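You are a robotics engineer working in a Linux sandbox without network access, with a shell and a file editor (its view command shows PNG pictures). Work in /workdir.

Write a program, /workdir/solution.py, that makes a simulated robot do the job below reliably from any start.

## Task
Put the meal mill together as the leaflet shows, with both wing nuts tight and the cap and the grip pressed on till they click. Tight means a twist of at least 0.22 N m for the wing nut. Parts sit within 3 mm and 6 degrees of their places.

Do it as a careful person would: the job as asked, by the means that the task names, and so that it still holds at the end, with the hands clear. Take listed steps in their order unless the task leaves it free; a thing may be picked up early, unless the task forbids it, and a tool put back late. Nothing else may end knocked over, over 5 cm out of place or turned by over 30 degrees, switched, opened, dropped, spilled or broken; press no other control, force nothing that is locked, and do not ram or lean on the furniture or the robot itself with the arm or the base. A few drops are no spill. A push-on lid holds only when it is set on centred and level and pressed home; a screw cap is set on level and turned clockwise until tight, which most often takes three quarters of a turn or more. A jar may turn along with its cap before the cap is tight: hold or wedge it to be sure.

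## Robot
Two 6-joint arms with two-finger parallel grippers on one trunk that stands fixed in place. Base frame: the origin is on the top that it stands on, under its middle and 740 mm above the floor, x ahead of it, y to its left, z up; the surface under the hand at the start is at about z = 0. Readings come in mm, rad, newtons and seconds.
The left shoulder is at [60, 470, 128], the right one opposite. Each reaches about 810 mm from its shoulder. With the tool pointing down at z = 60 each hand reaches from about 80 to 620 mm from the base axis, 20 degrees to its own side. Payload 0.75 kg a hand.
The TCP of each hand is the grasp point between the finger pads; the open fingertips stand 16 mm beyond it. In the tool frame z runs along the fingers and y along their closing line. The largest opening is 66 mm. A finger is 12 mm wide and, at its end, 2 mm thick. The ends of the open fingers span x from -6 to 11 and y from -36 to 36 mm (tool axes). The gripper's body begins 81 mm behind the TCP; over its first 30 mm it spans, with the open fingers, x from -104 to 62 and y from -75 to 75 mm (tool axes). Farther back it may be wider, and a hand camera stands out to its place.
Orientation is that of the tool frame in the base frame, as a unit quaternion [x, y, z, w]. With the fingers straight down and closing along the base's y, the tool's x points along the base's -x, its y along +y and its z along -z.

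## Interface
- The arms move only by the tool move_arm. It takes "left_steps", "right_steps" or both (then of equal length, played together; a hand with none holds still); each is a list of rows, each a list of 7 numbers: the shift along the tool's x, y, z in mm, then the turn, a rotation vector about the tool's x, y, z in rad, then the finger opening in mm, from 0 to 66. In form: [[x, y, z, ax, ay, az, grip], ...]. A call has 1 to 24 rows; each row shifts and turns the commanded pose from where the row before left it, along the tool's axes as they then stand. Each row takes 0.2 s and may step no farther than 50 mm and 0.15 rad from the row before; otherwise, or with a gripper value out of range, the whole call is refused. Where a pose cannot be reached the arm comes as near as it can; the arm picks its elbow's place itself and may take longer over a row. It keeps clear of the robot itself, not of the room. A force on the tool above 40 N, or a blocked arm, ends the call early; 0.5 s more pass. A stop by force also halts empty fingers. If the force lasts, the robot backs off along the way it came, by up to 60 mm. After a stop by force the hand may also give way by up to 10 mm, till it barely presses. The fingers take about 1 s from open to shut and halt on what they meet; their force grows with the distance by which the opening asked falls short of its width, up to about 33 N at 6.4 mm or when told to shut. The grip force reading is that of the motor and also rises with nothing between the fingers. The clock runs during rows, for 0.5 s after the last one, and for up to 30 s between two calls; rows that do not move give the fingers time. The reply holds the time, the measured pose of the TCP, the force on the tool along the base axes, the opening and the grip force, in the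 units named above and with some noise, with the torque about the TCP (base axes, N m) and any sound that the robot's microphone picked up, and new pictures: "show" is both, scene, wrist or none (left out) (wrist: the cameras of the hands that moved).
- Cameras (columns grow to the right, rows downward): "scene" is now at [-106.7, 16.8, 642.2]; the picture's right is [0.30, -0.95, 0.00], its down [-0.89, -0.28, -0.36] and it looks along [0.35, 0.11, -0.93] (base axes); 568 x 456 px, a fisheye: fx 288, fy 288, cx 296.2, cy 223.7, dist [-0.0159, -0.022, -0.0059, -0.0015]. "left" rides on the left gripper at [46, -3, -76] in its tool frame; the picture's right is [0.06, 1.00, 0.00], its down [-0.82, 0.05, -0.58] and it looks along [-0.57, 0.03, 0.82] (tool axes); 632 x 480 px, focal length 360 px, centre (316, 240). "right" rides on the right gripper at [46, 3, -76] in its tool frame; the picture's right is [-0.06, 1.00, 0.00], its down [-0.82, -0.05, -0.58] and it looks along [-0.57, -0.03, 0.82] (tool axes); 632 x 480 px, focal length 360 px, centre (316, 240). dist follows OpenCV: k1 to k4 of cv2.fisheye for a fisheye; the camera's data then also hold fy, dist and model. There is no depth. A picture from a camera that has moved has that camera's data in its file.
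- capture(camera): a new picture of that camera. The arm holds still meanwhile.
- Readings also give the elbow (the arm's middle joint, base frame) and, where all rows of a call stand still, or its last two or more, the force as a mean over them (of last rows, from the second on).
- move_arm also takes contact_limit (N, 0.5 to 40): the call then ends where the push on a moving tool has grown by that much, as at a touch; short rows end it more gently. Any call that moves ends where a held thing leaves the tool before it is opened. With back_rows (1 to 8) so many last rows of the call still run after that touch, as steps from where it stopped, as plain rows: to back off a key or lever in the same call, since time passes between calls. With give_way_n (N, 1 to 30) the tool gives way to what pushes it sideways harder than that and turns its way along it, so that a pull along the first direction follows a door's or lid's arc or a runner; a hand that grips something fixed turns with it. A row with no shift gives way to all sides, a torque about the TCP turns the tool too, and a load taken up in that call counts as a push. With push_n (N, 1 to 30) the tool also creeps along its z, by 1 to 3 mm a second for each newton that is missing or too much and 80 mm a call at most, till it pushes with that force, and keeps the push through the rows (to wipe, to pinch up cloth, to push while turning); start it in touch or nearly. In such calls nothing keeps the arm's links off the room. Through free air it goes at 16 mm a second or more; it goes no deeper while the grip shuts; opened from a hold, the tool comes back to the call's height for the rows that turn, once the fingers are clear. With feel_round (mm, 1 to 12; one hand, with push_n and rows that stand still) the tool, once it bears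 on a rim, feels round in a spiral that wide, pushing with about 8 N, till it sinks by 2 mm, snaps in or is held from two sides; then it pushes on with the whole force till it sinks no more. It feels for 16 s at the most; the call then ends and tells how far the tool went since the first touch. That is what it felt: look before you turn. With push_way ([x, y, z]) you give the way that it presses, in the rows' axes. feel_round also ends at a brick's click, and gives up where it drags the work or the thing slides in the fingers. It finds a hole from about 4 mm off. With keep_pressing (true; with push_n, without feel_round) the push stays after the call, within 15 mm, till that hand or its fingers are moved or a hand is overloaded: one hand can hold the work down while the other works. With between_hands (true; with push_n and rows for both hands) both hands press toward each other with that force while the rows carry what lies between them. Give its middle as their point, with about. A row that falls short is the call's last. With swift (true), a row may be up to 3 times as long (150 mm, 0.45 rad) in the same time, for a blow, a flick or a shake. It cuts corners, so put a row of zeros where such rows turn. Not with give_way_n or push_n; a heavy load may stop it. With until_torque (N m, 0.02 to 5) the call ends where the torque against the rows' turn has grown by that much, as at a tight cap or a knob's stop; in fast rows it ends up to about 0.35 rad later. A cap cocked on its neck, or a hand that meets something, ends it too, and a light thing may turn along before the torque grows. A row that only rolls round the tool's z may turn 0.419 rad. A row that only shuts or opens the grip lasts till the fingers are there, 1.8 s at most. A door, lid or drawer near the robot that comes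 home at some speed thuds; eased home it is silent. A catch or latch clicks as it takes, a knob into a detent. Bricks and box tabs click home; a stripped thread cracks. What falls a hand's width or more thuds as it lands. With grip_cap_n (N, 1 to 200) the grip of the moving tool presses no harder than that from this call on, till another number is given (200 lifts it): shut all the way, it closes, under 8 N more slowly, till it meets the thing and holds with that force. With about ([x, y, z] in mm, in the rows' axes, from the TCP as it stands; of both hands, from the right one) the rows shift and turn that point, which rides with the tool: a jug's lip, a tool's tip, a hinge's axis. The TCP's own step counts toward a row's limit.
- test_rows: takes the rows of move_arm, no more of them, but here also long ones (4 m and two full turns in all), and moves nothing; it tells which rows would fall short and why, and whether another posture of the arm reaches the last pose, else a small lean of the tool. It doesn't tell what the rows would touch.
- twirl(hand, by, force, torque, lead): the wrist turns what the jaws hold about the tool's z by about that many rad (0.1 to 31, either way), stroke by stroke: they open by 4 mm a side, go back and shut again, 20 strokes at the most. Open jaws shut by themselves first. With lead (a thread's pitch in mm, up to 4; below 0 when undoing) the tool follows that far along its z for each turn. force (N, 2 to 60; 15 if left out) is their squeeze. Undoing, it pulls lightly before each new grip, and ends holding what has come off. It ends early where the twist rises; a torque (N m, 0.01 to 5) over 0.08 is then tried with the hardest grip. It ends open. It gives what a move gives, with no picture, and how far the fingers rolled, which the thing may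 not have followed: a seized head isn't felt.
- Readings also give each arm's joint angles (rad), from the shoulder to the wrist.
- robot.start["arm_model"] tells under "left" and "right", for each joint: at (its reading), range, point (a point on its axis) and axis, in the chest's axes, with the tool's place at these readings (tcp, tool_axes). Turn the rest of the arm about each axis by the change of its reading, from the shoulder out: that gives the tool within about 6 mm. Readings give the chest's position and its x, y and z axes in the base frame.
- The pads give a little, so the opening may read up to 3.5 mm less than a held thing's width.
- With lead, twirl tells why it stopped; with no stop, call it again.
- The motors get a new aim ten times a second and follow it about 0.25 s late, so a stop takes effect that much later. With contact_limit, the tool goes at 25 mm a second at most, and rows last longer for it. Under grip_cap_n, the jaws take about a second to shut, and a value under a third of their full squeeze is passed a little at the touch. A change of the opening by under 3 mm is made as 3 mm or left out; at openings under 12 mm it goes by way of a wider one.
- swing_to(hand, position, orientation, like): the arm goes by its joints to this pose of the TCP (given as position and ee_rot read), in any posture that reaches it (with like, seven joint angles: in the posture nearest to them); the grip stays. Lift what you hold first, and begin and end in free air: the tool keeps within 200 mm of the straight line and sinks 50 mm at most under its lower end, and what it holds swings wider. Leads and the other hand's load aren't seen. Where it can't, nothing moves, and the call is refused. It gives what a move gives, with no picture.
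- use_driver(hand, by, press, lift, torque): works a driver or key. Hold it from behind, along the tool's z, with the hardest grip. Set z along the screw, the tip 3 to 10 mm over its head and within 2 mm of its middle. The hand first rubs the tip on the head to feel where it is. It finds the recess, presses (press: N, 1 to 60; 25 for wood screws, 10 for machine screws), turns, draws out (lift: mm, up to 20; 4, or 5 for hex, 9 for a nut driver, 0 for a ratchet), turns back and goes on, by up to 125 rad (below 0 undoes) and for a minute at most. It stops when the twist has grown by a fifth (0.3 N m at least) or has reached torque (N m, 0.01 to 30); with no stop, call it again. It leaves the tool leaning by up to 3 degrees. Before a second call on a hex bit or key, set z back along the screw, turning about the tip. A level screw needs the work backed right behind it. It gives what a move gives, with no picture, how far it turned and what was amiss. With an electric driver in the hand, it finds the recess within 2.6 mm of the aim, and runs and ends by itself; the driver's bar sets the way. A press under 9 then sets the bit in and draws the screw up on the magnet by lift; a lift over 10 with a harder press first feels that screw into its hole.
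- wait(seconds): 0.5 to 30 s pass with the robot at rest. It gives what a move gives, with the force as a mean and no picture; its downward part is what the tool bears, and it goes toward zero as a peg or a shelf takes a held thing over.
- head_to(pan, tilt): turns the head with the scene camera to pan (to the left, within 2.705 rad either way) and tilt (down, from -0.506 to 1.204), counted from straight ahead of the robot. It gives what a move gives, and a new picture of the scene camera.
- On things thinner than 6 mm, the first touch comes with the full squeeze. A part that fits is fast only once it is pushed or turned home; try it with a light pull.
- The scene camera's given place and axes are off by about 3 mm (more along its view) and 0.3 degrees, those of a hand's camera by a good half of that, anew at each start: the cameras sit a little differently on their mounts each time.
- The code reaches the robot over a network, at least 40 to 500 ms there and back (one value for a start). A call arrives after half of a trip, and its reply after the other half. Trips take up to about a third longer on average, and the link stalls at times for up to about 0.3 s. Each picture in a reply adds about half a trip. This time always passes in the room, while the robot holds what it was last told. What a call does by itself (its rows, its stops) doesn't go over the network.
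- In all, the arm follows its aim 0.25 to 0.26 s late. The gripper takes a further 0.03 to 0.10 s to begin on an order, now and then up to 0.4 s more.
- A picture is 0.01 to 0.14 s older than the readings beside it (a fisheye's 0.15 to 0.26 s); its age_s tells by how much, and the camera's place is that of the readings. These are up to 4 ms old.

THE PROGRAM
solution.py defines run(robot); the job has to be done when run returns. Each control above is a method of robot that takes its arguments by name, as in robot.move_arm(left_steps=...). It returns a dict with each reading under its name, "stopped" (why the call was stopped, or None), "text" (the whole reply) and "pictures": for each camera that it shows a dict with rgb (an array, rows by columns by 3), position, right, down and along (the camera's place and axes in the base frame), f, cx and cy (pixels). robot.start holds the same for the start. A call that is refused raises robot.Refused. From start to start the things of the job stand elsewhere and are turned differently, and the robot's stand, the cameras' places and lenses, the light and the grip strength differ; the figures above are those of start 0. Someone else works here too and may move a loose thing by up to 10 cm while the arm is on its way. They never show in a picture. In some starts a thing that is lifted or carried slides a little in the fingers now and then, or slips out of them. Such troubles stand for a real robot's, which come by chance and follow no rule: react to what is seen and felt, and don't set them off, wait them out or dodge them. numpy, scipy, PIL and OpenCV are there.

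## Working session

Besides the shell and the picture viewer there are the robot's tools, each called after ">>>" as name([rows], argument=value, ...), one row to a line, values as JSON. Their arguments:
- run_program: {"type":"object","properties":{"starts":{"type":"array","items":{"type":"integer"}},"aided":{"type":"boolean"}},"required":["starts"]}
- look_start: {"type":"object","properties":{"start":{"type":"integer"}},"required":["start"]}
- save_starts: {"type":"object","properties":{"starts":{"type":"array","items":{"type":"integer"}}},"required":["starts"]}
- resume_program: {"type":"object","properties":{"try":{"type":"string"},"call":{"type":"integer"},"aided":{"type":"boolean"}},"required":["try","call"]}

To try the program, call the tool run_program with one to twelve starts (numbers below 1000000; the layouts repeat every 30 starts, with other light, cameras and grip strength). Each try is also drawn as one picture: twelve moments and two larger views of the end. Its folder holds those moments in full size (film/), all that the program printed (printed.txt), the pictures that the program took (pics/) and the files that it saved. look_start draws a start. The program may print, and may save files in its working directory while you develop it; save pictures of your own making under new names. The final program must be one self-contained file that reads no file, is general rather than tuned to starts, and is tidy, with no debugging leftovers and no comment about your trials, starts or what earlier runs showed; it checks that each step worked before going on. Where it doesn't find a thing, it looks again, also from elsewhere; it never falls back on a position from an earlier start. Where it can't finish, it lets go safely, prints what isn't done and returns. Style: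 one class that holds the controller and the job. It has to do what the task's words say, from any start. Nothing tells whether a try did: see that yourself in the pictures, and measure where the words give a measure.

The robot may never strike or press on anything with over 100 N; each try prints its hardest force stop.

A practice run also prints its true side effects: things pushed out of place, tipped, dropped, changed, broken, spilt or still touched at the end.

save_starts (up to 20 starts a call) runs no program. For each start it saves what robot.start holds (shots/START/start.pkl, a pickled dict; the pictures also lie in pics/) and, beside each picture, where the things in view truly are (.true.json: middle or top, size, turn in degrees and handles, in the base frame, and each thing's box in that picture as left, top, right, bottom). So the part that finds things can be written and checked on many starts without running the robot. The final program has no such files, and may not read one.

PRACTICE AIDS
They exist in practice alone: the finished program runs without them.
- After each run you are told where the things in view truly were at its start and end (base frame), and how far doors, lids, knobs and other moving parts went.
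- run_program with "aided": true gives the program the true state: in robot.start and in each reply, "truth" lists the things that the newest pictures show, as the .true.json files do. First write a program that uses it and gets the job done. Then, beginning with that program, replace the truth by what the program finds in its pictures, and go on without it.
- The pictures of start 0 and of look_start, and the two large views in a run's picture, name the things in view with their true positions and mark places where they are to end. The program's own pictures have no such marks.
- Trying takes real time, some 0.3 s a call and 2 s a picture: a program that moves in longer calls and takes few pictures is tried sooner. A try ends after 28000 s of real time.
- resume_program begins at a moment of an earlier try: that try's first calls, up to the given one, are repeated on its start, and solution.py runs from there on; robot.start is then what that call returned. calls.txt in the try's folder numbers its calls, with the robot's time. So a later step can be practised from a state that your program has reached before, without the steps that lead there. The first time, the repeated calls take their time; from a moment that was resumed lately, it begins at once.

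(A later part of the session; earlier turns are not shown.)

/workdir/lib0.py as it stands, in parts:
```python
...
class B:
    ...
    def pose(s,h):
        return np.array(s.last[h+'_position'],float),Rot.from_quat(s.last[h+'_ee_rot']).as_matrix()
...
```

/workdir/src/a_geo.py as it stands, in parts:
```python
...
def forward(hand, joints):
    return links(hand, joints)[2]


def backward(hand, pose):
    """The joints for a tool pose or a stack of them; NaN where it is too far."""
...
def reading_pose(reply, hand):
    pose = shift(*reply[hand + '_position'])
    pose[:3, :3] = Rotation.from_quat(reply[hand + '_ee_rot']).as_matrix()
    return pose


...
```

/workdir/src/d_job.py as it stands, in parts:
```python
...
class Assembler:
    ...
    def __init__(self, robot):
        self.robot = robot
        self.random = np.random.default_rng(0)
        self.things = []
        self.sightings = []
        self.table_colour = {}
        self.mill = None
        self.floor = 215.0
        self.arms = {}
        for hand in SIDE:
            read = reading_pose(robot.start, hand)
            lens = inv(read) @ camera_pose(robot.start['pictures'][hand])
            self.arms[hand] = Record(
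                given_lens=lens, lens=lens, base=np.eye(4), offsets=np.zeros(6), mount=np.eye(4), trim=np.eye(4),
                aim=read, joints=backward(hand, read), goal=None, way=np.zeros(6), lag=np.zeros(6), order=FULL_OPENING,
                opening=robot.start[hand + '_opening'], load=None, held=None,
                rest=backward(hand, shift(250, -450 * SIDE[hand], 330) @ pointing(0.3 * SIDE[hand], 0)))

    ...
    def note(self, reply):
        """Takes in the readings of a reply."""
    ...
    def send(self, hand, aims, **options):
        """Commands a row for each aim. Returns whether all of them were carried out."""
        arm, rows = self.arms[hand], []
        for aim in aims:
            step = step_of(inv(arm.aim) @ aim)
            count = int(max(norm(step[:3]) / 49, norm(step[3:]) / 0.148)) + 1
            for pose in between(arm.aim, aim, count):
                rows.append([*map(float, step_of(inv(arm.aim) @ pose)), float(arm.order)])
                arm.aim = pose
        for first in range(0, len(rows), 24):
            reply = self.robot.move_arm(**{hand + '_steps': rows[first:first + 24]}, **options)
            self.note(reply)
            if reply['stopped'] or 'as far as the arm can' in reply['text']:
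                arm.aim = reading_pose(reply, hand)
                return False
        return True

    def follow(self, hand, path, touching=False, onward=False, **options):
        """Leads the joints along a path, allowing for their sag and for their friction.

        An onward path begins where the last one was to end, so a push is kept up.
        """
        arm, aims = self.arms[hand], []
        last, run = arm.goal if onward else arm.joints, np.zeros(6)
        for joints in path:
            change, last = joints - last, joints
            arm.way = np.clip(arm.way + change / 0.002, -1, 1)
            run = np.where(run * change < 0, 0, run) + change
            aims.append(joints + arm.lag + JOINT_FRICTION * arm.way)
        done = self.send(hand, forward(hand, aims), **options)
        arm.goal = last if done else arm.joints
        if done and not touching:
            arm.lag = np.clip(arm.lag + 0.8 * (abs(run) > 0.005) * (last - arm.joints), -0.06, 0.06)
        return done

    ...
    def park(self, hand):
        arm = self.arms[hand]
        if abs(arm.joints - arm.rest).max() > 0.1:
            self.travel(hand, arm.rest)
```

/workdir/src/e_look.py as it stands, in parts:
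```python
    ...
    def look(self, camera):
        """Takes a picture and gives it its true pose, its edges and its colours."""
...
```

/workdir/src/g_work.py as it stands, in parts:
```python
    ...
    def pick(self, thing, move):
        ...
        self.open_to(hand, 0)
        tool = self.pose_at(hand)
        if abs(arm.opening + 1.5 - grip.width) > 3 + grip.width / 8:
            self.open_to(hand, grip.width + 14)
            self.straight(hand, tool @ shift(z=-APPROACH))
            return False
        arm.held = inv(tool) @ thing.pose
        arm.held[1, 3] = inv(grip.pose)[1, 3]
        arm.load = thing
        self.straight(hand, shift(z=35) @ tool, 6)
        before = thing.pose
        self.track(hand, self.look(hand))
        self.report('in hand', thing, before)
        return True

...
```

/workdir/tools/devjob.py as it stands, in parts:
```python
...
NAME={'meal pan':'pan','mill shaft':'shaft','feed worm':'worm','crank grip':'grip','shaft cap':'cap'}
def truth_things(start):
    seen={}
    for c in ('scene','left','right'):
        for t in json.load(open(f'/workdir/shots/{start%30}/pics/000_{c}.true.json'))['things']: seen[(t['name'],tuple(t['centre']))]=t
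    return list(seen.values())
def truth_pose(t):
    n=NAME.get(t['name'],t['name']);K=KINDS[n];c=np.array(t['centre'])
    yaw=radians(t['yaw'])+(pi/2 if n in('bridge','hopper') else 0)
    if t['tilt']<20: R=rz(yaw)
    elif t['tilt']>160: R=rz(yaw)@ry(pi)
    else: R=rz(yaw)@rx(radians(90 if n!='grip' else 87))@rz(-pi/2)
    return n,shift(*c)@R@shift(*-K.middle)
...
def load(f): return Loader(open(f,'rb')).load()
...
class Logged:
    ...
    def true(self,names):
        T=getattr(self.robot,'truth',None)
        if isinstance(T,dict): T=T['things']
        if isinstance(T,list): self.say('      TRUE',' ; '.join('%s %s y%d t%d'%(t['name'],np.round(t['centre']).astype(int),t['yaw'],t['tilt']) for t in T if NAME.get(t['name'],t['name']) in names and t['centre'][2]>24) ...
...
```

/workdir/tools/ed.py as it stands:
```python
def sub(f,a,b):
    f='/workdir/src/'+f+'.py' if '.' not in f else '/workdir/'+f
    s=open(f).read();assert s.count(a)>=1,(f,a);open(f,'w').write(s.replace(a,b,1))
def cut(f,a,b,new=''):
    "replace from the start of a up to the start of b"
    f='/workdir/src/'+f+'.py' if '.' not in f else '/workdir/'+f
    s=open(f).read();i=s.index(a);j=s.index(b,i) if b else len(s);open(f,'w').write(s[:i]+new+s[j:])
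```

```bash
cd /workdir; cat tools/devjob.py tools/dev.py tools/find_test.py tools/plan_test.py tools/show.py tools/ed.py tools/lg.sh
```

```text
from dev import *
import io
NAME={'meal pan':'pan','mill shaft':'shaft','feed worm':'worm','crank grip':'grip','shaft cap':'cap'}
def truth_things(start):
    seen={}
    for c in ('scene','left','right'):
        for t in json.load(open(f'/workdir/shots/{start%30}/pics/000_{c}.true.json'))['things']: seen[(t['name'],tuple(t['centre']))]=t
    return list(seen.values())
def truth_pose(t):
    n=NAME.get(t['name'],t['name']);K=KINDS[n];c=np.array(t['centre'])
    yaw=radians(t['yaw'])+(pi/2 if n in('bridge','hopper') else 0)
    if t['tilt']<20: R=rz(yaw)
    elif t['tilt']>160: R=rz(yaw)@ry(pi)
    else: R=rz(yaw)@rx(radians(90 if n!='grip' else 87))@rz(-pi/2)
    return n,shift(*c)@R@shift(*-K.middle)
def new(n,T): return Record(name=n,kind=KINDS[n],pose=T,seated=False)
def keep_outs(M): return [new('leaflet',M),new('tin',M@shift(268,-490))]
def from_truth(L):
    out=[]
    for t in L:
        if t['name'] in('peg board','shaft block','bridge rest'): continue
        n,T=truth_pose(t);out.append(new(n,T))
        if n=='shaft': out.append(new('block',T@shift(30,0,-6)@rz(pi/2)))
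        if n=='bridge': out.append(new('rest',T@shift(0,0,-12)))
    return out
def start_no(): return int(os.getcwd().split('start')[-1].split('_')[0])
class Saver(pickle.Pickler):
    def persistent_id(self,o):
        if isinstance(o,Record):
            for n,k in KINDS.items():
                if k is o: return n
class Loader(pickle.Unpickler):
    def persistent_load(self,n): return KINDS[n]
def save(o,f):
    with open(f,'wb') as h: Saver(h).dump(o)
def load(f): return Loader(open(f,'rb')).load()
class Spy:
    "counts and logs the calls"
    def __init__(self,robot,job): self.r=robot;self.start=robot.start;self.Refused=robot.Refused;self.job=job;self.n=0;self.log=[];self.spent=0
    def __getattr__(self,name):
        f=getattr(self.r,name)
        def call(**k):
            t=time.time();r=f(**k);self.spent+=time.time()-t;self.n+=1;self.last=r
            if r.get('truth'): self.truth=r['truth']
            if name not in('capture','test_rows'):
                self.log.append(dict(n=self.n,name=name,args=k,reply={a:b for a,b in r.items() if a not in('pictures','truth')},aim={h:a.aim for h,a in self.job.arms.items()},lag={h:a.lag for h,a in self.job.arms.items()},way={h:a.way for h,a in self.job.arms.items()}))
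                extra=[l for l in r['text'].split('\n') if any(w in l.lower() for w in('click','thud','sound','felt','feel','crack','as far as','twist','slid'))]
                if r['stopped'] or extra: self.job.say('   [%d %s] %s %s'%(self.n,name,r['stopped'],' | '.join(extra)[:400]))
            return r
        return call
class Logged:
    "keeps every view, with the things as they were believed, for later study"
    tag=''
    def setup(self):
        self.robot=Spy(self.robot,self);self.views=[];self.t0=time.time();self.out=open('log.txt','w')
    def say(self,*a): print(*a,file=self.out,flush=True)
    def look(self,camera):
        v=super().look(camera);r=self.robot.last
        v.rgb=r['pictures'][camera]['rgb'];v.tag=self.tag;v.truth=r.get('truth');v.n=self.robot.n;v.pose0=v.pose;v.table=self.table_colour[camera]
        v.before=[(t.name,t.pose,t.seated) for t in self.things];self.pending=getattr(self,'pending',[])+[v]
        return v
    def flush(self,keep=False):
        os.makedirs('v',exist_ok=True)
        for v in getattr(self,'pending',[]):
            d={k:x for k,x in vars(v).items() if k not in('image','edges','clear','colours','rgb')};d['after']=[(t.name,t.pose,t.seated) for t in self.things]
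            d['png']=cv2.imencode('.png',v.rgb)[1];pickle.dump(d,open('v/%04d.pkl'%v.n,'wb'))
        self.pending=[]
    def report(self,what,thing,ref):
        e=step_of(inv(ref)@thing.pose);e[:3]=ref[:3,:3]@e[:3];e[3:]=np.degrees(ref[:3,:3]@e[3:])
        V=[v.n for v in getattr(self,'pending',[])];self.flush()
        self.say('  %4d %-22s d=%s r=%s fit %.2f sc %.2f open %s %s'%(self.robot.n,what,e[:3].round(1),e[3:].round(1),getattr(thing,'fit',0),getattr(thing,'score',0),[round(a.opening,1) for a in self.arms.values()],V or ''))
    def true(self,names):
        T=getattr(self.robot,'truth',None)
        if isinstance(T,dict): T=T['things']
        if isinstance(T,list): self.say('      TRUE',' ; '.join('%s %s y%d t%d'%(t['name'],np.round(t['centre']).astype(int),t['yaw'],t['tilt']) for t in T if NAME.get(t['name'],t['name']) in names and t['centre'][2]>24))
    def insert(self,step,move):
        r=super().insert(step,move);self.true((step.name,'shaft'));return r
    def inspect(self,thing):
        b=thing.pose;r=super().inspect(thing);self.report('inspect '+thing.name,thing,b);return r
    def plan(self,thing,step=None,**k):
        t=time.time();m=super().plan(thing,step,**k)
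        self.say('  plan',thing.name,'NONE' if m is None else '%s pitch %d final %s moves %d drop %.0f to %s'%(m.hand,round(np.degrees(np.arctan2(-m.grip.pose[2,0],-m.grip.pose[2,2]))),m.final,m.moves,m.drop,m.goal[:3,3].round()),'%.1fs'%(time.time()-t));return m
    def travel(self,hand,goal,*a,**k):
        r=super().travel(hand,goal,*a,**k)
        if not r: self.say('  travel failed',hand,np.round(goal,2))
        return r
    def checkpoint(self,name):
        self.flush();d={k:v for k,v in vars(self).items() if k not in('robot','views','out','pending','reply','t0')}
        save(dict(state=d,n=self.robot.n),f'ck_{name}.pkl');pickle.dump(self.robot.log,open('calls.pkl','wb'))
        self.say('CHECKPOINT',name,'call',self.robot.n,'real %.0f (robot %.0f) clock %.0f'%(time.time()-self.t0,self.robot.spent,self.reply['clock']))
    def restore(self,f):
        D=load(f);self.floor=0.0;vars(self).update(D['state']);self.robot.n=D['n'];self.reply=self.robot.start
def load_view(run,n):
    if not os.path.isdir(run): run=glob.glob(f'/workdir/runs/{run}*')[0]
    v=Record(**pickle.load(open(f'{run}/v/{n:04d}.pkl','rb')));v.rgb=cv2.imdecode(v.png,1)
    v.image=cv2.GaussianBlur(v.rgb.astype(np.float32),(0,0),0.7);v.clear=np.ones(v.image.shape[:2],np.float32)
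    for s in v.screens: v.clear*=1-silhouette(v,s)
    v.edges=edge_map(v.image)*v.clear[...,None];v.colours=colour_maps(v.image,v.clear,v.table);return v
"""dev helpers: load the pieces in src/ as one namespace, draw overlays, fit dimensions"""
import sys,glob,pickle,os,time,json,linecache
sys.path[:0]=['/workdir','/workdir/tools']
SOURCE=''.join(open(_f).read() for _f in sorted(glob.glob('/workdir/src/[a-z]_*.py')))
linecache.cache['full.py']=(len(SOURCE),None,SOURCE.splitlines(True),'full.py')
exec(compile(SOURCE,'full.py','exec'))
from mont import mont
np.set_printoptions(precision=2,suppress=True,linewidth=200)
def cam_pose(p):
    T=shift(*p['position']);T[:3,:3]=Rotation.from_matrix(np.array([p['right'],p['down'],p['along']]).T).as_matrix();return T
def read_pose(r,h):
    T=shift(*r[h+'_position']);T[:3,:3]=Rotation.from_quat(r[h+'_ee_rot']).as_matrix();return T
def raw_view(p,pose=None,screens=()):
    image=cv2.GaussianBlur(p['rgb'].astype(np.float32),(0,0),0.7)
    return Record(image=image,rgb=p['rgb'],focal=p['f'],centre=np.array([p['cx'],p['cy']])-0.5,dist=p.get('dist'),pose=cam_pose(p) if pose is None else pose,screens=list(screens),edges=edge_map(image),clear=np.ones(image.shape[:2],np.float32))
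def draw(v,things,s=2,crop=None,gam=0.75,at=None,screens=(),dots=True):
    src=getattr(v,'rgb',None);src=v.image if src is None else src
    im=cv2.resize((255*(src[:,:,::-1]/255)**gam).astype(np.uint8),None,fx=s,fy=s,interpolation=cv2.INTER_CUBIC);allu=[]
    F=[(t,facing(t.kind.mesh,inv(v.pose)@t.pose)) for t in (*things,*screens)]
    for k,t in enumerate(things):
        u=outline(v,t.kind.mesh,t.pose,[*v.screens,*(f for a,f in F if a is not t)],spacing=7/s).pixels;allu.append(u)
        if dots:
            for x,y in (u+0.5)*s-0.5: cv2.circle(im,(int(x*16),int(y*16)),9,[(0,255,0),(255,0,255),(255,255,0)][k%3],-1,cv2.LINE_AA,4)
    if crop:
        cw,ch=(crop,crop) if np.isscalar(crop) else crop
        u=pixels_of(v,np.array([at])) if at is not None else allu[0] if allu and len(allu[0]) else np.array([[316,240]])
        c=((u.min(0)+u.max(0))/2*s).astype(int);x0=int(np.clip(c[0]-cw//2,0,max(0,im.shape[1]-cw)));y0=int(np.clip(c[1]-ch//2,0,max(0,im.shape[0]-ch)));im=im[y0:y0+ch,x0:x0+cw]
    return np.ascontiguousarray(im if v.dist is not None else im[::-1,::-1])
def dimfit(make,d,views,poses,fixed=(),reaches=(4,3,2,2,1.5),prior=2.0,sig=(3,3,3,.02,.02,.02),verbose=True,poses0=None):
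    "each view has its own world pose of the thing, with a prior sig in the thing's axes"
    d=dict(d);d0=dict(d);names=[k for k in d if k not in fixed];nd=len(names);P0=list(poses0 or poses);poses=list(poses);W=np.array(sig,float)**-2
    for reach in reaches:
        m=make(Record(**d));dV=[(make(Record(**{**d,k:d[k]+0.01})).corners-m.corners)/0.01 for k in names];obs=[]
        for v,T in zip(views,poses):
            o=outline(v,m,T,v.screens,2);obs.append((o,*find_edges(v,o,reach)) if len(o.points) else None)
        x=np.zeros(nd)
        for it in range(4):
            N=nd+6*len(views);H=np.zeros((N,N));g=np.zeros(N)
            H[:nd,:nd]+=np.eye(nd)/prior**2;g[:nd]+=(x+[d[k]-d0[k] for k in names])/prior**2;rs=[]
            for i,(v,ob) in enumerate(zip(views,obs)):
                T=poses[i];k=np.arange(nd+6*i,nd+6*i+6);H[k,k]+=W;g[k]+=W*step_of(inv(P0[i])@T)
                if ob is None: continue
                o,goal,w=ob;E=m.edges[o.edge];dp=[a[E[:,0]]*(1-o.share[:,None])+a[E[:,1]]*o.share[:,None] for a in dV]
                p=o.points+sum(a*b for a,b in zip(dp,x))
                f=lambda T,p:((pixels_of(v,placed(T,p))-goal)*o.normals).sum(1)
                r=f(T,p)
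                J=np.stack([(f(T,p+0.01*a)-r)/0.01 for a in dp]+[(f(T@nudge(e),p)-r)/e.sum() for e in np.diag([.01]*3+[1e-4]*3)],1)
                c=max(0.5,reach*0.25);ww=w/(1+(r/c)**2)**2/c**2/4
                ix=np.r_[:nd,k];H[np.ix_(ix,ix)]+=J.T@(J*ww[:,None]);g[ix]+=J.T@(ww*r);rs.append((w*(abs(r)<0.9)).mean())
            s=-np.linalg.solve(H,g);x+=s[:nd]
            poses=[T@nudge(s[nd+6*i:nd+6*i+6]) for i,T in enumerate(poses)]
        for k,a in zip(names,x): d[k]+=a
    sd=np.sqrt(np.diag(inv(H)))[:nd]
    if verbose: print(' '.join('%s=%.2f(%.2f)'%(k,d[k],s) for k,s in zip(names,sd)));print('fit',np.round(rs,2))
    return d,poses
from devjob import *
ALL=['block','board','rest']+[s.name for s in STAGES]
def setup(d):
    a=Assembler.__new__(Assembler);vars(a).update(load(d+'/ck_0.pkl')['state'])
    V=[load_view(d,n) for n in a.views_n]
    for v,p in zip(V,a.view_poses): v.pose=p
    a.things=[t for t in a.things if t.name in('mill','leaflet','tin')];return a,V
def check(a,d):
    T=truth_things(int(d.split('start')[-1]));F={'peg board':'board','shaft block':'block','bridge rest':'rest',**NAME};bad=[];sc=[];used=[]
    for t in T:
        n=F.get(t['name'],t['name']);c=[x for x in a.things if x.name==n]
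        if not c: bad.append(n+' MISSING');continue
        x=min(c,key=lambda x:norm(middle_of(x)-t['centre']));e=norm(middle_of(x)-t['centre']);tilt=np.degrees(np.arccos(np.clip(x.pose[2,2],-1,1)));used.append(x);sc.append('%s %.2f'%(n[:4],x.score))
        if e>7 or abs(tilt-t['tilt'])>25: bad.append('%s off %.0f tilt %.0f/%d sc %.2f'%(n,e,tilt,t['tilt'],x.score))
    return bad,sc,['%s %s %.2f'%(x.name,middle_of(x).round(),x.score) for x in a.things[3:] if not any(x is u for u in used)]
if __name__=='__main__':
    for d in [d for p in sys.argv[1:] for d in sorted(glob.glob('/workdir/runs/%s*'%p))]:
        a,V=setup(d);t=time.time();a.find(V,ALL);bad,sc,ex=check(a,d);print(d[-11:],'%.0fs'%(time.time()-t),'BAD',bad,'EXTRA',ex)
        if os.environ.get('V'): print('   ',' '.join(sc))
from devjob import *
if __name__=='__main__':
  MM=pickle.load(open('mills.pkl','rb'))
  for s in map(int,sys.argv[1:]):
    r=pickle.load(open(f'shots/{s}/start.pkl','rb'));a=Assembler(Record(start=r))
    for arm in a.arms.values(): arm.joints=arm.rest
    a.mill=Record(name='mill',kind=KINDS['mill'],pose=MM[s],seated=True);a.things=[a.mill,*keep_outs(MM[s])]
    a.things+=from_truth(truth_things(s))
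    out=[];t00=time.time()
    for st in STAGES:
        l=[t for t in a.things if t.name==st.name and not t.seated]
        if not l: out.append(st.name+':absent');continue
        t=max(l,key=lambda t:t.pose[1,3]*np.sign(st.seat[1,3]));t0=time.time();txt=st.name+':'
        for k in range(5):
            m=a.plan(t,st)
            if m is None: txt+='NONE';t.pose=a.seat_of(st);break
            txt+='%s%d'%(m.hand[0],round(np.degrees(np.arctan2(-m.grip.pose[2,0],-m.grip.pose[2,2]))))+('d%d'%m.drop if m.drop else '')+('' if m.final else '>')
            t.pose=a.seat_of(st)@m.goal if m.final else m.goal
            if m.final: break
        if st.name=='shaft': t.pose=a.seat_of(st)@rz(-pi/2)
        t.seated=True;out.append(txt+('(%.0fs)'%(time.time()-t0) if time.time()-t0>3 else ''))
    print(s,MM[s][:2,3].round(),' '.join(out),'%.0fs'%(time.time()-t00),flush=True)
"show.py run scale crop name n n n ... : overlays of the believed poses"
from devjob import *
run,s,crop,name=sys.argv[1],float(sys.argv[2]),int(sys.argv[3]),sys.argv[4];ims=[];lab=[]
for a in sys.argv[5:]:
    v=load_view(run,int(a.rstrip('bn')));L=v.before if a.endswith('b') else v.after
    if a.endswith('b'): v.pose=v.pose0
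    T=[Record(name=n,kind=KINDS[n],pose=p) for n,p,_ in L if hasattr(KINDS[n],'mesh')]
    c=[t for t in T if t.name==name]
    c.sort(key=lambda t:norm(placed(inv(v.pose),middle_of(t))[:2]));T=c+[t for t in T if t.name!=name]
    at=placed(c[0].pose,(0,0,0) if name=='shaft' and a.endswith('x') else c[0].kind.middle) if c else None
    ims.append(draw(v,T,s,crop or None,at=at,dots=not a.endswith('n')));lab.append(f'{a} {v.camera} {v.tag}')
mont(ims,'/workdir/view/a.png',min(len(ims),max(1,1900//ims[0].shape[1])),1,lab)
def sub(f,a,b):
    f='/workdir/src/'+f+'.py' if '.' not in f else '/workdir/'+f
    s=open(f).read();assert s.count(a)>=1,(f,a);open(f,'w').write(s.replace(a,b,1))
def cut(f,a,b,new=''):
    "replace from the start of a up to the start of b"
    f='/workdir/src/'+f+'.py' if '.' not in f else '/workdir/'+f
    s=open(f).read();i=s.index(a);j=s.index(b,i) if b else len(s);open(f,'w').write(s[:i]+new+s[j:])
#!/bin/bash
# lg.sh run from-pattern max-lines
d=$(ls -d /workdir/runs/${1:-*}* | tail -1)
sed -E 's/ +/ /g; s/\[ /[/g; s/ \]/]/g; s/-0\. /0 /g; s/\. / /g; s/\.\]/]/g; s/ open \[[^]]*\]//; s/ fit 0.00 sc 0.00//; s/ sc [0-9.]+//' $d/log.txt | sed -n "/${2:-.}/,\$p" | awk '/travel failed|as far as/{n++; if(n>4) next} {print}' | cut -c1-${W:-150} | head -n ${3:-70}; tail -n 6 $d/printed.txt | cut -c1-200
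```

```bash
cd /workdir; ls start0/pics view ex shots | head -120; cat start0/pics/000_scene.true.json 2>/dev/null | head -c 1500; python - <<'E'
import json
T=json.load(open('/workdir/shots/0/pics/000_scene.true.json'))
print(T.keys())
for t in T['things']: print({k:v for k,v in t.items() if k!='box'})
for k in T:
    if k!='things': print(k,T[k])
E
```

```text
ex:
post.py
pre.py
raw.py

shots:
0
1
10
11
12
13
14
15
16
17
18
19
2
20
21
22
23
24
25
26
27
28
29
3
4
5
6
7
8
9

start0/pics:
000_left.json
000_left.png
000_right.json
000_right.png
000_scene.json
000_scene.png

view:
a.png
b.png
c.png
dict_keys(['time_s', 'things'])
{'name': 'meal pan', 'centre': [182.0, -166.0, 17.0], 'size': [58.0, 120.0, 34.0], 'yaw': -11.0, 'tilt': 0, 'foot_top_z': [0.0, 34.0]}
{'name': 'mill shaft', 'centre': [110.0, 101.0, 104.0], 'size': [16.0, 16.0, 196.0], 'yaw': -65.0, 'tilt': 0, 'foot_top_z': [6.0, 202.0]}
{'name': 'cone burr', 'centre': [290.0, -228.0, 17.0], 'size': [41.0, 41.0, 34.0], 'yaw': 63.0, 'tilt': 0, 'foot_top_z': [0.0, 34.0]}
{'name': 'ring burr', 'centre': [52.0, -144.0, 14.0], 'size': [58.0, 72.0, 28.0], 'yaw': -121.0, 'tilt': 0, 'foot_top_z': [0.0, 28.0]}
{'name': 'feed worm', 'centre': [246.0, -434.0, 16.0], 'size': [23.0, 23.0, 32.0], 'yaw': 166.0, 'tilt': 0, 'foot_top_z': [0.0, 32.0]}
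{'name': 'hopper', 'centre': [395.0, 190.0, 33.0], 'size': [176.0, 116.0, 66.0], 'yaw': -90.0, 'tilt': 0, 'foot_top_z': [0.0, 66.0]}
{'name': 'spacer', 'centre': [325.0, 68.0, 10.0], 'size': [18.0, 18.0, 20.0], 'yaw': 69.0, 'tilt': 0, 'foot_top_z': [0.0, 20.0]}
{'name': 'spacer', 'centre': [267.0, 361.0, 22.0], 'size': [18.0, 18.0, 20.0], 'yaw': 140.0, 'tilt': 0, 'foot_top_z': [12.0, 32.0]}
{'name': 'bridge', 'centre': [547.0, -212.0, 17.0], 'size': [180.0, 28.0, 10.0], 'yaw': -71.0, 'tilt': 0, 'foot_top_z': [12.0, 22.0]}
{'name': 'bush', 'centre': [209.0, 371.0, 23.0], 'size': [24.0, 24.0, 22.0], 'yaw': -16.0, 'tilt': 0, 'foot_top_z': [12.0, 34.0]}
{'name': 'setting ring', 'centre': [350.0, -308.0, 7.0], 'size': [32.0, 32.0, 14.0], 'yaw': -178.0, 'tilt': 0, 'foot_top_z': [0.0, 14.0]}
{'name': 'crank', 'centre': [522.0, -38.0, 23.0], 'size': [133.0, 24.0, 45.0], 'yaw': 129.0, 'tilt': 0, 'foot_top_z': [0.0, 45.0]}
{'name': 'wing nut', 'centre': [158.0, 282.0, 8.0], 'size': [38.0, 16.0, 21.0], 'yaw': -94.0, 'tilt': 90, 'foot_top_z': [0.0, 16.0]}
{'name': 'wing nut', 'centre': [356.0, 435.0, 8.0], 'size': [38.0, 16.0, 21.0], 'yaw': 10.0, 'tilt': 90, 'foot_top_z': [0.0, 16.0]}
{'name': 'crank grip', 'centre': [335.0, 342.0, 15.0], 'size': [31.0, 31.0, 60.0], 'yaw': -82.0, 'tilt': 87, 'foot_top_z': [-2.0, 32.0]}
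{'name': 'shaft cap', 'centre': [152.0, -295.0, 10.0], 'size': [20.0, 20.0, 20.0], 'yaw': 66.0, 'tilt': 0, 'foot_top_z': [0.0, 20.0]}
time_s 0.0
```

View /workdir/start0/pics/000_scene.png

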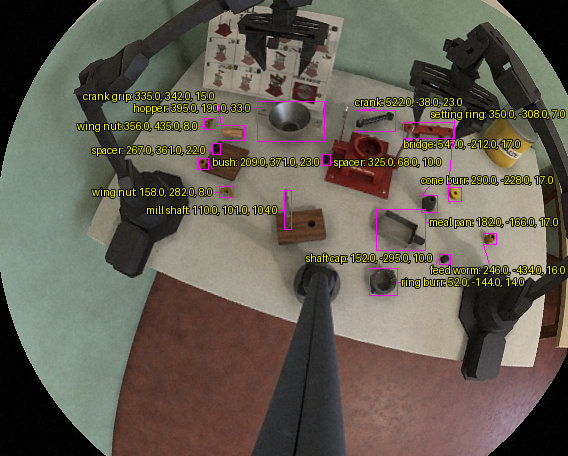

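```bash
cd /workdir; python - <<'E'
import pickle,numpy as np
L=pickle.load(open('runs/024_start0/calls.pkl','rb'))
for c in L[-8:]:
    r=c['reply'];print(c['n'],c['name'],len(c['args'].get('left_steps',c['args'].get('right_steps',[]))),r['stopped'],r['left_opening'],r['right_opening'],r['left_finger_force'],r['right_finger_force'])
print(L[-1]['reply'].keys())
for c in L:
    if c['reply']['stopped']: print(c['n'],c['reply']['text'][:1500]);print('----')
E
tail -20 runs/024_start0/log.txt | cut -c1-200; tail -30 runs/024_start0/printed.txt | cut -c1-250
```

```text
450 move_arm 24 None 27.6 42.0 0.2 0.2
451 move_arm 18 None 27.6 42.0 0.2 0.1
452 move_arm 3 None 27.6 42.0 0.0 0.1
454 move_arm 4 None 27.6 42.0 0.1 0.1
455 move_arm 4 None 27.6 42.0 0.1 0.1
456 move_arm 2 None 27.6 27.6 0.0 33.0
457 move_arm 6 None 27.6 27.6 0.0 32.8
459 move_arm 20 stopped in row 6 (right hand): the held thing left the tool; the commanded pose is now the measured one 27.6 0.0 0.0 22.4
dict_keys(['stopped', 'text', 'clock', 'left_position', 'left_ee_rot', 'left_wrist_force', 'left_moment', 'left_opening', 'left_finger_force', 'left_joint angles', 'left_elbow', 'right_position', 'right_ee_rot', 'right_wrist_force', 'right_moment', 'right_opening', 'right_finger_force', 'right_joint angles', 'right_elbow', "right joints allow a turn about the tool's z of", 'chest position', 'chest axes', 'head pan, tilt', 'stopped in row 6 (right hand)'])
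459 clock: 1020.6
left_position: [243.2, 451.7, 335.5]
left_ee_rot: [0.149, 0.989, -0.001, 0.015]
left_wrist_force: [0.1, -0.5, 1.0]
left_moment: [0.0, 0.08, -0.05]
left_opening: 27.6
left_finger_force: 0.0
left_joint angles: [0.094, -0.52, 0.0, 1.689, 0.005, 1.944, -0.202]
left_elbow: [-37.1, 479.1, 417.9]
right_position: [496.8, -139.2, 151.8]
right_ee_rot: [0.592, 0.785, 0.121, -0.135]
right_wrist_force: [6.5, 4.9, 2.7]
right_moment: [-0.04, 0.09, -0.01]
right_opening: 0.0
right_finger_force: 22.4
right_joint angles: [0.525, 0.611, 0.0, 0.965, 0.347, 1.45, 1.794]
right_elbow: [251.2, -359.0, 340.2]
right joints allow a turn about the tool's z of: [1.222, -4.712]
chest position: [0.1, 0.1, 127.9]
chest axes: [[1.0, 0.0, 0.0], [0.0, 1.0, 0.0], [0.0, 0.0, 1.0]]
head pan, tilt: [0.0, 1.101]
stopped in row 6 (right hand): the held thing left the tool; the commanded pose is now the measured one
----
   422 in hand                d=[-0.3 -1.4 -2.1] r=[-0.2 -0.2 -0.2] fit 0.77 sc 0.58 open [16.8, 66.0] [422]
   430 sighted                d=[ 4.6 -2.5 -0.5] r=[-0.4 -1.5  0.8] fit 0.68 sc 0.58 open [16.4, 66.0] [429, 430]
   435 settled 0.80           d=[ 0.5  0.6 -0.5] r=[ 0.  -0.1 -0. ] fit 0.68 sc 0.58 open [16.4, 66.0] 
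   437 sighted                d=[ 0.5  0.5 -0.5] r=[0.1 0.3 0.2] fit 0.68 sc 0.58 open [16.4, 66.0] [436, 437]
   438 gate 44 short -0.1     d=[-0.1  0.2 -0.1] r=[0.2 0.4 0.1] fit 0.68 sc 0.58 open [16.4, 66.0] 
   441 seat short 2.2         d=[-0.2 -0.8  4.2] r=[-0.4  0.2  0.3] fit 0.68 sc 0.58 open [16.4, 66.0] 
   445 seated                 d=[ 0.3 -0.2 -0.7] r=[-0.8 -0.   3.3] fit 0.70 sc 0.58 open [27.6, 66.0] [444, 445]
      TRUE mill shaft [340 -30 150] y-88 t0 ; spacer [ 340 -104  175] y133 t0 ; spacer [340  44 175] y-99 t0
CHECKPOINT 8 call 445 real 371 (robot 326) clock 974
STAGE 8 bridge
   449 inspect bridge         d=[ 1.1  2.5 -0.8] r=[-0.  -0.   0.4] fit 0.69 sc 0.76 open [27.6, 66.0] [449]
  plan bridge right pitch -24 final True moves 1 drop 0 to [-0.  0.  0.] 0.0s
   453 pre-grasp              d=[-0.2  0.8 -2.6] r=[ 0.   0.  -0.2] fit 0.74 sc 0.81 open [27.6, 42.0] [453]
   455 grasp                  d=[-0.1  0.2  0. ] r=[ 0.1 -0.1  0.1] fit 0.00 sc 0.00 open [27.6, 42.0] 
   458 in hand                d=[ 0.2 -0.7 -1.4] r=[0.7 0.3 0.2] fit 0.84 sc 0.81 open [27.6, 27.6] [458]
   [459 move_arm] stopped in row 6 (right hand): the held thing left the tool; the commanded pose is now the measured one 
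  travel failed right [0.9  0.39 0.9  0.23 1.54 2.48]
      TRUE mill shaft [340 -30 150] y-88 t0
FAILED
CHECKPOINT end call 459 real 407 (robot 361) clock 1021
```

```bash
cd /workdir; cat > /tmp/t.py <<'E'
import sys;sys.path[:0]=['/workdir/tools']
from devjob import *
MM=pickle.load(open('mills.pkl','rb'))
for s in range(30):
    T=truth_things(s);M=MM[s]
    print(s,M[:2,3].round(),len(T),[(t['name'],[int(x) for x in t['centre']],t['yaw']) for t in T if t['name'] in('peg board','shaft block','bridge rest')], [(NAME.get(t['name'],t['name']),t['tilt']) for t in T if t['tilt']>10 and t['name'] not in('wing nut','crank grip')], [(NAME.get(t['name'],t['name']),t['foot_top_z'][0]) for t in T if t['foot_top_z'][0]>2 and t['name'] not in('mill shaft',)])
E
python /tmp/t.py
```

```text
0 [340. -27.] 16 [] [] [('spacer', 12.0), ('bridge', 12.0), ('bush', 12.0)]
1 [337.  69.] 16 [('peg board', [255, 400, 10], -90.0)] [] [('bridge', 12.0)]
2 [345. -30.] 16 [] [] [('bridge', 12.0)]
3 [341. -28.] 16 [] [] [('bridge', 12.0)]
4 [349. -26.] 16 [] [('spacer', 90)] [('bridge', 12.0)]
5 [342. -26.] 16 [] [] [('bridge', 12.0)]
6 [290. -79.] 16 [] [] [('bridge', 12.0)]
7 [336. -28.] 16 [] [('bush', 180)] [('bridge', 12.0)]
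8 [ 342. -138.] 16 [] [] [('bridge', 12.0)]
9 [340. -27.] 16 [] [] [('bridge', 12.0), ('wing nut', 12.0)]
10 [342.  69.] 16 [] [] [('bridge', 12.0)]
11 [336. -28.] 16 [] [] [('bridge', 12.0)]
12 [347. -33.] 16 [] [] [('bridge', 12.0), ('bush', 12.0)]
13 [345.  74.] 16 [] [] [('bridge', 12.0), ('wing nut', 8.0)]
14 [339. -33.] 16 [] [] [('bridge', 12.0)]
15 [344.  68.] 16 [('shaft block', [236, 267, 13], -81.0)] [] [('bridge', 12.0)]
16 [337. -26.] 16 [] [] [('bridge', 12.0)]
17 [332. -30.] 16 [] [] [('bridge', 12.0)]
18 [342.  69.] 16 [] [('spacer', 90)] [('bridge', 12.0)]
19 [ 332. -131.] 16 [('bridge rest', [521, -257, 6], -102.0)] [] [('bridge', 12.0)]
20 [340.  24.] 16 [] [] [('bridge', 12.0)]
21 [ 346. -134.] 16 [] [] [('bridge', 12.0)]
22 [344. 173.] 16 [('peg board', [255, 500, 10], -90.0)] [] [('bridge', 12.0)]
23 [334. -25.] 16 [] [] [('bridge', 12.0)]
24 [340. -23.] 16 [] [('spacer', 90)] [('bridge', 12.0)]
25 [291.  23.] 16 [] [] [('bridge', 12.0)]
26 [343.  25.] 16 [] [] [('bridge', 12.0)]
27 [334.  19.] 16 [] [('spacer', 90)] [('bridge', 12.0)]
28 [349. -32.] 16 [] [] [('spacer', 12.0), ('bridge', 12.0), ('wing nut', 8.0)]
29 [294. -80.] 16 [] [] [('bridge', 12.0)]
```

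```bash
cd /workdir; cat > /tmp/e.py <<'E'
import sys;sys.path[:0]=['/workdir/tools']
from ed import *
cut('d_job',"            self.note(reply)\n            if reply['stopped'] or","    def follow(","""            self.note(reply)
            short = reply['stopped'] or 'as far as the arm can' in reply['text']
            if short:
                arm.aim = reading_pose(reply, hand)
            if arm.load is not None and ('left the tool' in reply['text'] or arm.opening < arm.width / 2 - 2):
                name, arm.load = arm.load.name, None
                raise InterruptedError(f'the {name} has slipped out of the {hand} hand')
            if short:
                return False
        return True

""")
sub('d_job',"load=None, held=None,","load=None, held=None, width=0.0,")
sub('g_work',"        arm.load = thing\n","        arm.load, arm.width = thing, arm.opening\n")
E
python /tmp/e.py
cat > ex/pre.py <<'E'
# temporary: after a slip the part is taken from the truth
for arm in a.arms.values(): arm.width=0
_fit=a.fit_part
def fit(st):
    for k in range(3):
        try: return _fit(st)
        except InterruptedError as e:
            a.say('SLIP',e)
            for h in SIDE: a.park(h)
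            a.look('scene');T=a.robot.truth
            if isinstance(T,dict): T=T['things']
            for t in T:
                if NAME.get(t['name'],t['name'])==st.name and t['centre'][2]<60:
                    a.say('  truth',t);n,P=truth_pose(t);c=min((x for x in a.things if x.name==n and not x.seated),key=lambda x:norm(x.pose[:2,3]-P[:2,3]))
                    if c.pose[2,3]>30: c.pose=P
Dev=type(a);Dev.fit_part=lambda self,st:fit(st)
E
echo '{"restore":"024","first":8,"last":11,"pre":"ex/pre.py"}' > cfg.json
```

```text
(no output)
```

>>> resume_program(try="runs/024_start0", call=445, aided=true)

```text
start 0: the program ran to its end; ended at 1217 s after 191 calls; force stops 0; side effects: none; picture: runs/026_start0/film.png
truly, at the start (base frame, mm): meal pan middle [182.0, -166.0, 17.0], turned -11.0 degrees; mill shaft middle [110.0, 101.0, 104.0], turned -65.0 degrees; cone burr middle [290.0, -228.0, 17.0], turned 63.0 degrees; ring burr middle [52.0, -144.0, 14.0], turned -121.0 degrees; feed worm middle [246.0, -434.0, 16.0], turned 166.0 degrees; hopper middle [395.0, 190.0, 33.0], turned -90.0 degrees; spacer middle [325.0, 68.0, 10.0], turned 69.0 degrees; spacer middle [267.0, 361.0, 22.0], turned 140.0 degrees; bridge middle [547.0, -212.0, 17.0], turned -71.0 degrees; bush middle [209.0, 371.0, 23.0], turned -16.0 degrees; setting ring middle [350.0, -308.0, 7.0], turned -178.0 degrees; crank middle [522.0, -38.0, 23.0], turned 129.0 degrees; wing nut middle [158.0, 282.0, 8.0], turned -94.0 degrees; wing nut middle [356.0, 435.0, 8.0], turned 10.0 degrees; crank grip middle [335.0, 342.0, 15.0], turned -82.0 degrees; shaft cap middle [152.0, -295.0, 10.0], turned 66.0 degrees
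truly, at the end (base frame, mm): meal pan middle [321.0, -31.0, 25.0], turned -90.0 degrees; mill shaft middle [338.0, -29.0, 150.0], turned -91.0 degrees; cone burr middle [340.0, -30.0, 97.0], turned 89.0 degrees; ring burr middle [341.0, -30.0, 94.0], turned 90.0 degrees; feed worm middle [338.0, -28.0, 130.0], turned -91.0 degrees; hopper middle [321.0, -20.0, 134.0], turned -90.0 degrees; spacer middle [340.0, -103.0, 83.0], turned 132.0 degrees; spacer middle [340.0, 45.0, 175.0], turned -111.0 degrees; bridge middle [340.0, -29.0, 200.0], turned -90.0 degrees; bush middle [209.0, 371.0, 23.0], turned -16.0 degrees; setting ring middle [350.0, -308.0, 7.0], turned -178.0 degrees; wing nut middle [158.0, 282.0, 8.0], turned -94.0 degrees; wing nut middle [356.0, 435.0, 8.0], turned 10.0 degrees; crank grip middle [335.0, 342.0, 15.0], turned -82.0 degrees; shaft cap middle [152.0, -295.0, 10.0], turned 66.0 degrees; peg board middle [245.0, 325.0, 10.0], turned -94.0 degrees
```

```bash
cd /workdir; tools/lg.sh 026 . 60 | grep -v -E "settled|pre-grasp| grasp"
```

```text
CHECKPOINT 8 call 445 real 0 (robot 0) clock 975
STAGE 8 bridge
 450 inspect bridge d=[0.4 1.9 -0.8] r=[0 0 0.4] fit 0.67 [450]
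 plan bridge right pitch -12 final True moves 1 drop 2 to [0 0 0] 0.1s
 459 in hand d=[-0.1 -0.4 -1.6] r=[0.3 -0.7 0.7] fit 0.87 [459]
 467 sighted d=[1.4 3.2 -2.6] r=[-0.4 7.1 0.3] fit 0.88 [466, 467]
 472 sighted d=[0.4 -0.4 0] r=[0 -3.8 0.1] fit 0.80 [471, 472]
 479 sighted d=[0.3 -0.3 1.1] r=[-0.1 2.4 0] fit 0.83 [478, 479]
 483 gate 64 short 0.1 d=[0.2 -0.7 0.1] r=[-0.1 0 0.2] fit 0.83 
 485 gate 24 short 19.5 d=[0.5 -0.3 19.5] r=[0.4 -0.4 0] fit 0.83 
 488 sighted d=[-0.9 -3.2 14.5] r=[0.2 1.3 -0.1] fit 0.73 [487, 488]
 495 sighted d=[0.3 4.4 8.4] r=[9.1 0.3 0.3] fit 0.70 [494, 495]
 501 sighted d=[0.8 -3.6 3.5] r=[11.9 -4.9 0.4] fit 0.85 [500, 501]
 502 gate 24 short 2.8 d=[0.3 -4.4 2.8] r=[0.5 -0.4 -0.3] fit 0.85 
 504 seat short 7.2 d=[0.8 -2.5 9.2] r=[1 -0.5 -0.3] fit 0.85 
 508 seated d=[0.5 -2.2 8.3] r=[0.5 0.1 -0.2] fit 0.67 [507, 508]
 TRUE mill shaft [338 -29 150] y-91 t2 ; bridge [340 -29 200] y-90 t0
CHECKPOINT 9 call 508 real 254 (robot 221) clock 1139
STAGE 9 bush
 513 inspect bush d=[-0.9 0 -0.2] r=[0 0 23.4] fit 0.94 [513]
 plan bush NONE 40.8s
FAILED
CHECKPOINT end call 636 real 308 (robot 272) clock 1160
```

View /workdir/runs/026_start0/film.png

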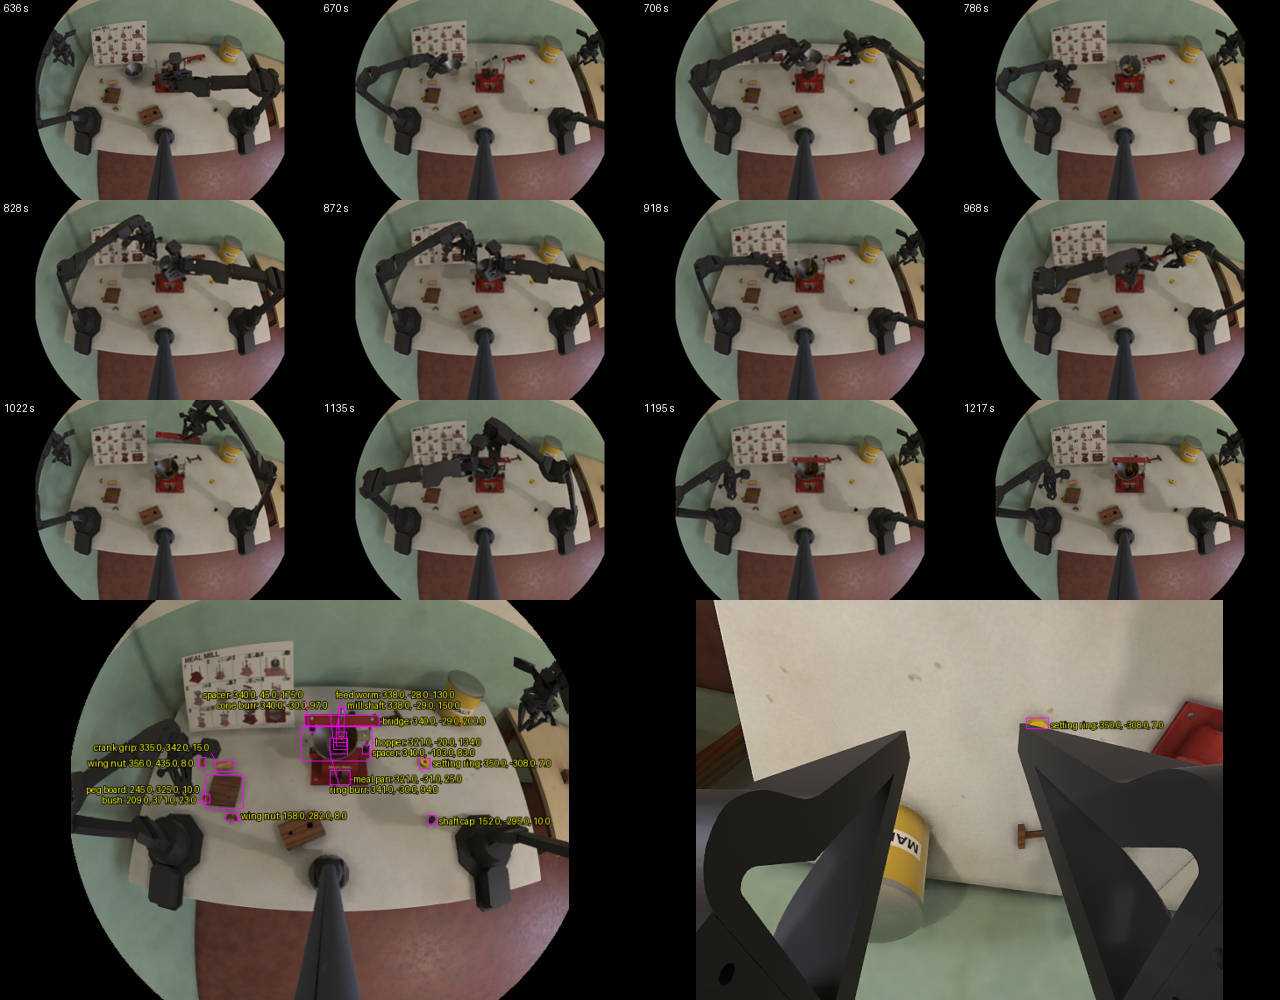

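```bash
cd /workdir; cat tools/stiff.py; cat > /tmp/k.py <<'E'
import sys;sys.path[:0]=['/workdir/tools']
from devjob import *
rows=[]
for d in sorted(glob.glob('runs/0[12]*/calls.pkl')):
    try: L=pickle.load(open(d,'rb'))
    except Exception: continue
    for c in L:
        if c['name']!='move_arm' or c['reply']['stopped'] or 'as far' in c['reply']['text']: continue
        for h in SIDE:
            if h+'_steps' in c['args']:
                r=c['reply'];P=reading_pose(r,h);q=backward(h,P);qa=backward(h,c['aim'][h])
                J=np.array([np.r_[(forward(h,q+e)[:3,3]-P[:3,3])/1000,Rotation.from_matrix(forward(h,q+e)[:3,:3]@P[:3,:3].T).as_rotvec()]/1e-5 for e in np.eye(6)*1e-5])
                rows.append((h,d,qa-q,J@np.r_[r[h+'_wrist_force'],r[h+'_moment']],q))
import matplotlib
E
cat >> /tmp/k.py <<'E'
E
sed -i '/import matplotlib/d' /tmp/k.py; cat >> /tmp/k.py <<'E'
for h in SIDE:
  for d in sorted({r[1] for r in rows})[-9:]:
    R=[r for r in rows if r[0]==h and r[1]==d and np.isfinite(r[2]).all()]
    if len(R)<40: continue
    E=np.array([r[2] for r in R]);T=np.array([r[3] for r in R]);Q=np.array([r[4] for r in R]);out=[]
    for j in range(6):
        A=np.c_[E[:,j],np.ones(len(E))];x=np.linalg.lstsq(A,T[:,j],rcond=None)[0];out.append('%.1f(%.2f;%.2f)'%(x[0],(T[:,j]-A@x).std(),T[:,j].std()))
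    print(h,d[5:16],len(R),' '.join(out))
E
python /tmp/k.py
```

```text
from devjob import *
def jac(h,q):
    T=forward(h,q);J=[]
    for e in np.eye(6)*1e-5:
        U=forward(h,q+e);J.append(np.r_[(U[:3,3]-T[:3,3])*1e-3,Rotation.from_matrix(U[:3,:3]@T[:3,:3].T).as_rotvec()]/1e-5)
    return np.array(J).T
from cal3 import torques
for run in sys.argv[1:]:
  C=pickle.load(open(glob.glob(f'runs/{run}*')[0]+'/calls.pkl','rb'))
  for h in SIDE:
    X=[];Y=[];G=[]
    for c in C:
        r=c['reply']
        if c['name']!='move_arm' or r['stopped'] or h+'_steps' not in c['args'] or 'as far' in r['text'] or len(c['args'][h+'_steps'])==24: continue
        if run=='018' and 105<c['n']<138: continue
        q=backward(h,reading_pose(r,h));X.append(backward(h,c['aim'][h])-q);Y.append(jac(h,q).T@np.r_[r[h+'_wrist_force'],r[h+'_moment']]);G.append(torques(h,q))
    X,Y,G=map(np.array,(X,Y,G));out=[]
    for j in range(6):
        A=np.c_[X[:,j],G[:,j],np.ones(len(X))];s=least_squares(lambda p:A@p-Y[:,j],np.zeros(3),loss='cauchy',f_scale=.1);out.append([*s.x,np.median(abs(s.fun)),Y[:,j].std()])
    print(run,h,len(X));print(np.array(out).T)
left 021_start0/ 71 -16.3(0.30;0.31) 0.4(1.11;1.11) -11.9(1.21;1.25) -0.0(0.14;0.14) 3.9(0.58;0.59) -0.2(0.05;0.05)
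left 022_start0/ 148 -0.1(0.52;0.52) 1.3(0.83;0.85) -3.6(1.61;1.71) 0.2(0.18;0.18) 2.2(1.33;1.34) -0.0(0.06;0.06)
left 024_start0/ 97 -0.9(0.54;0.55) 1.3(0.80;0.82) -3.9(1.67;1.75) 0.2(0.14;0.15) 1.4(1.45;1.45) -0.1(0.05;0.06)
right 022_start0/ 42 -0.6(0.39;0.39) -10.2(1.07;1.14) -62.6(1.57;1.75) 0.5(0.20;0.21) 2.4(1.42;1.43) -0.1(0.06;0.06)
right 026_start0/ 44 -2.0(0.37;0.37) 0.8(1.94;1.94) -20.9(2.00;2.25) -0.5(0.15;0.16) 22.0(1.71;1.78) -0.1(0.08;0.08)
```

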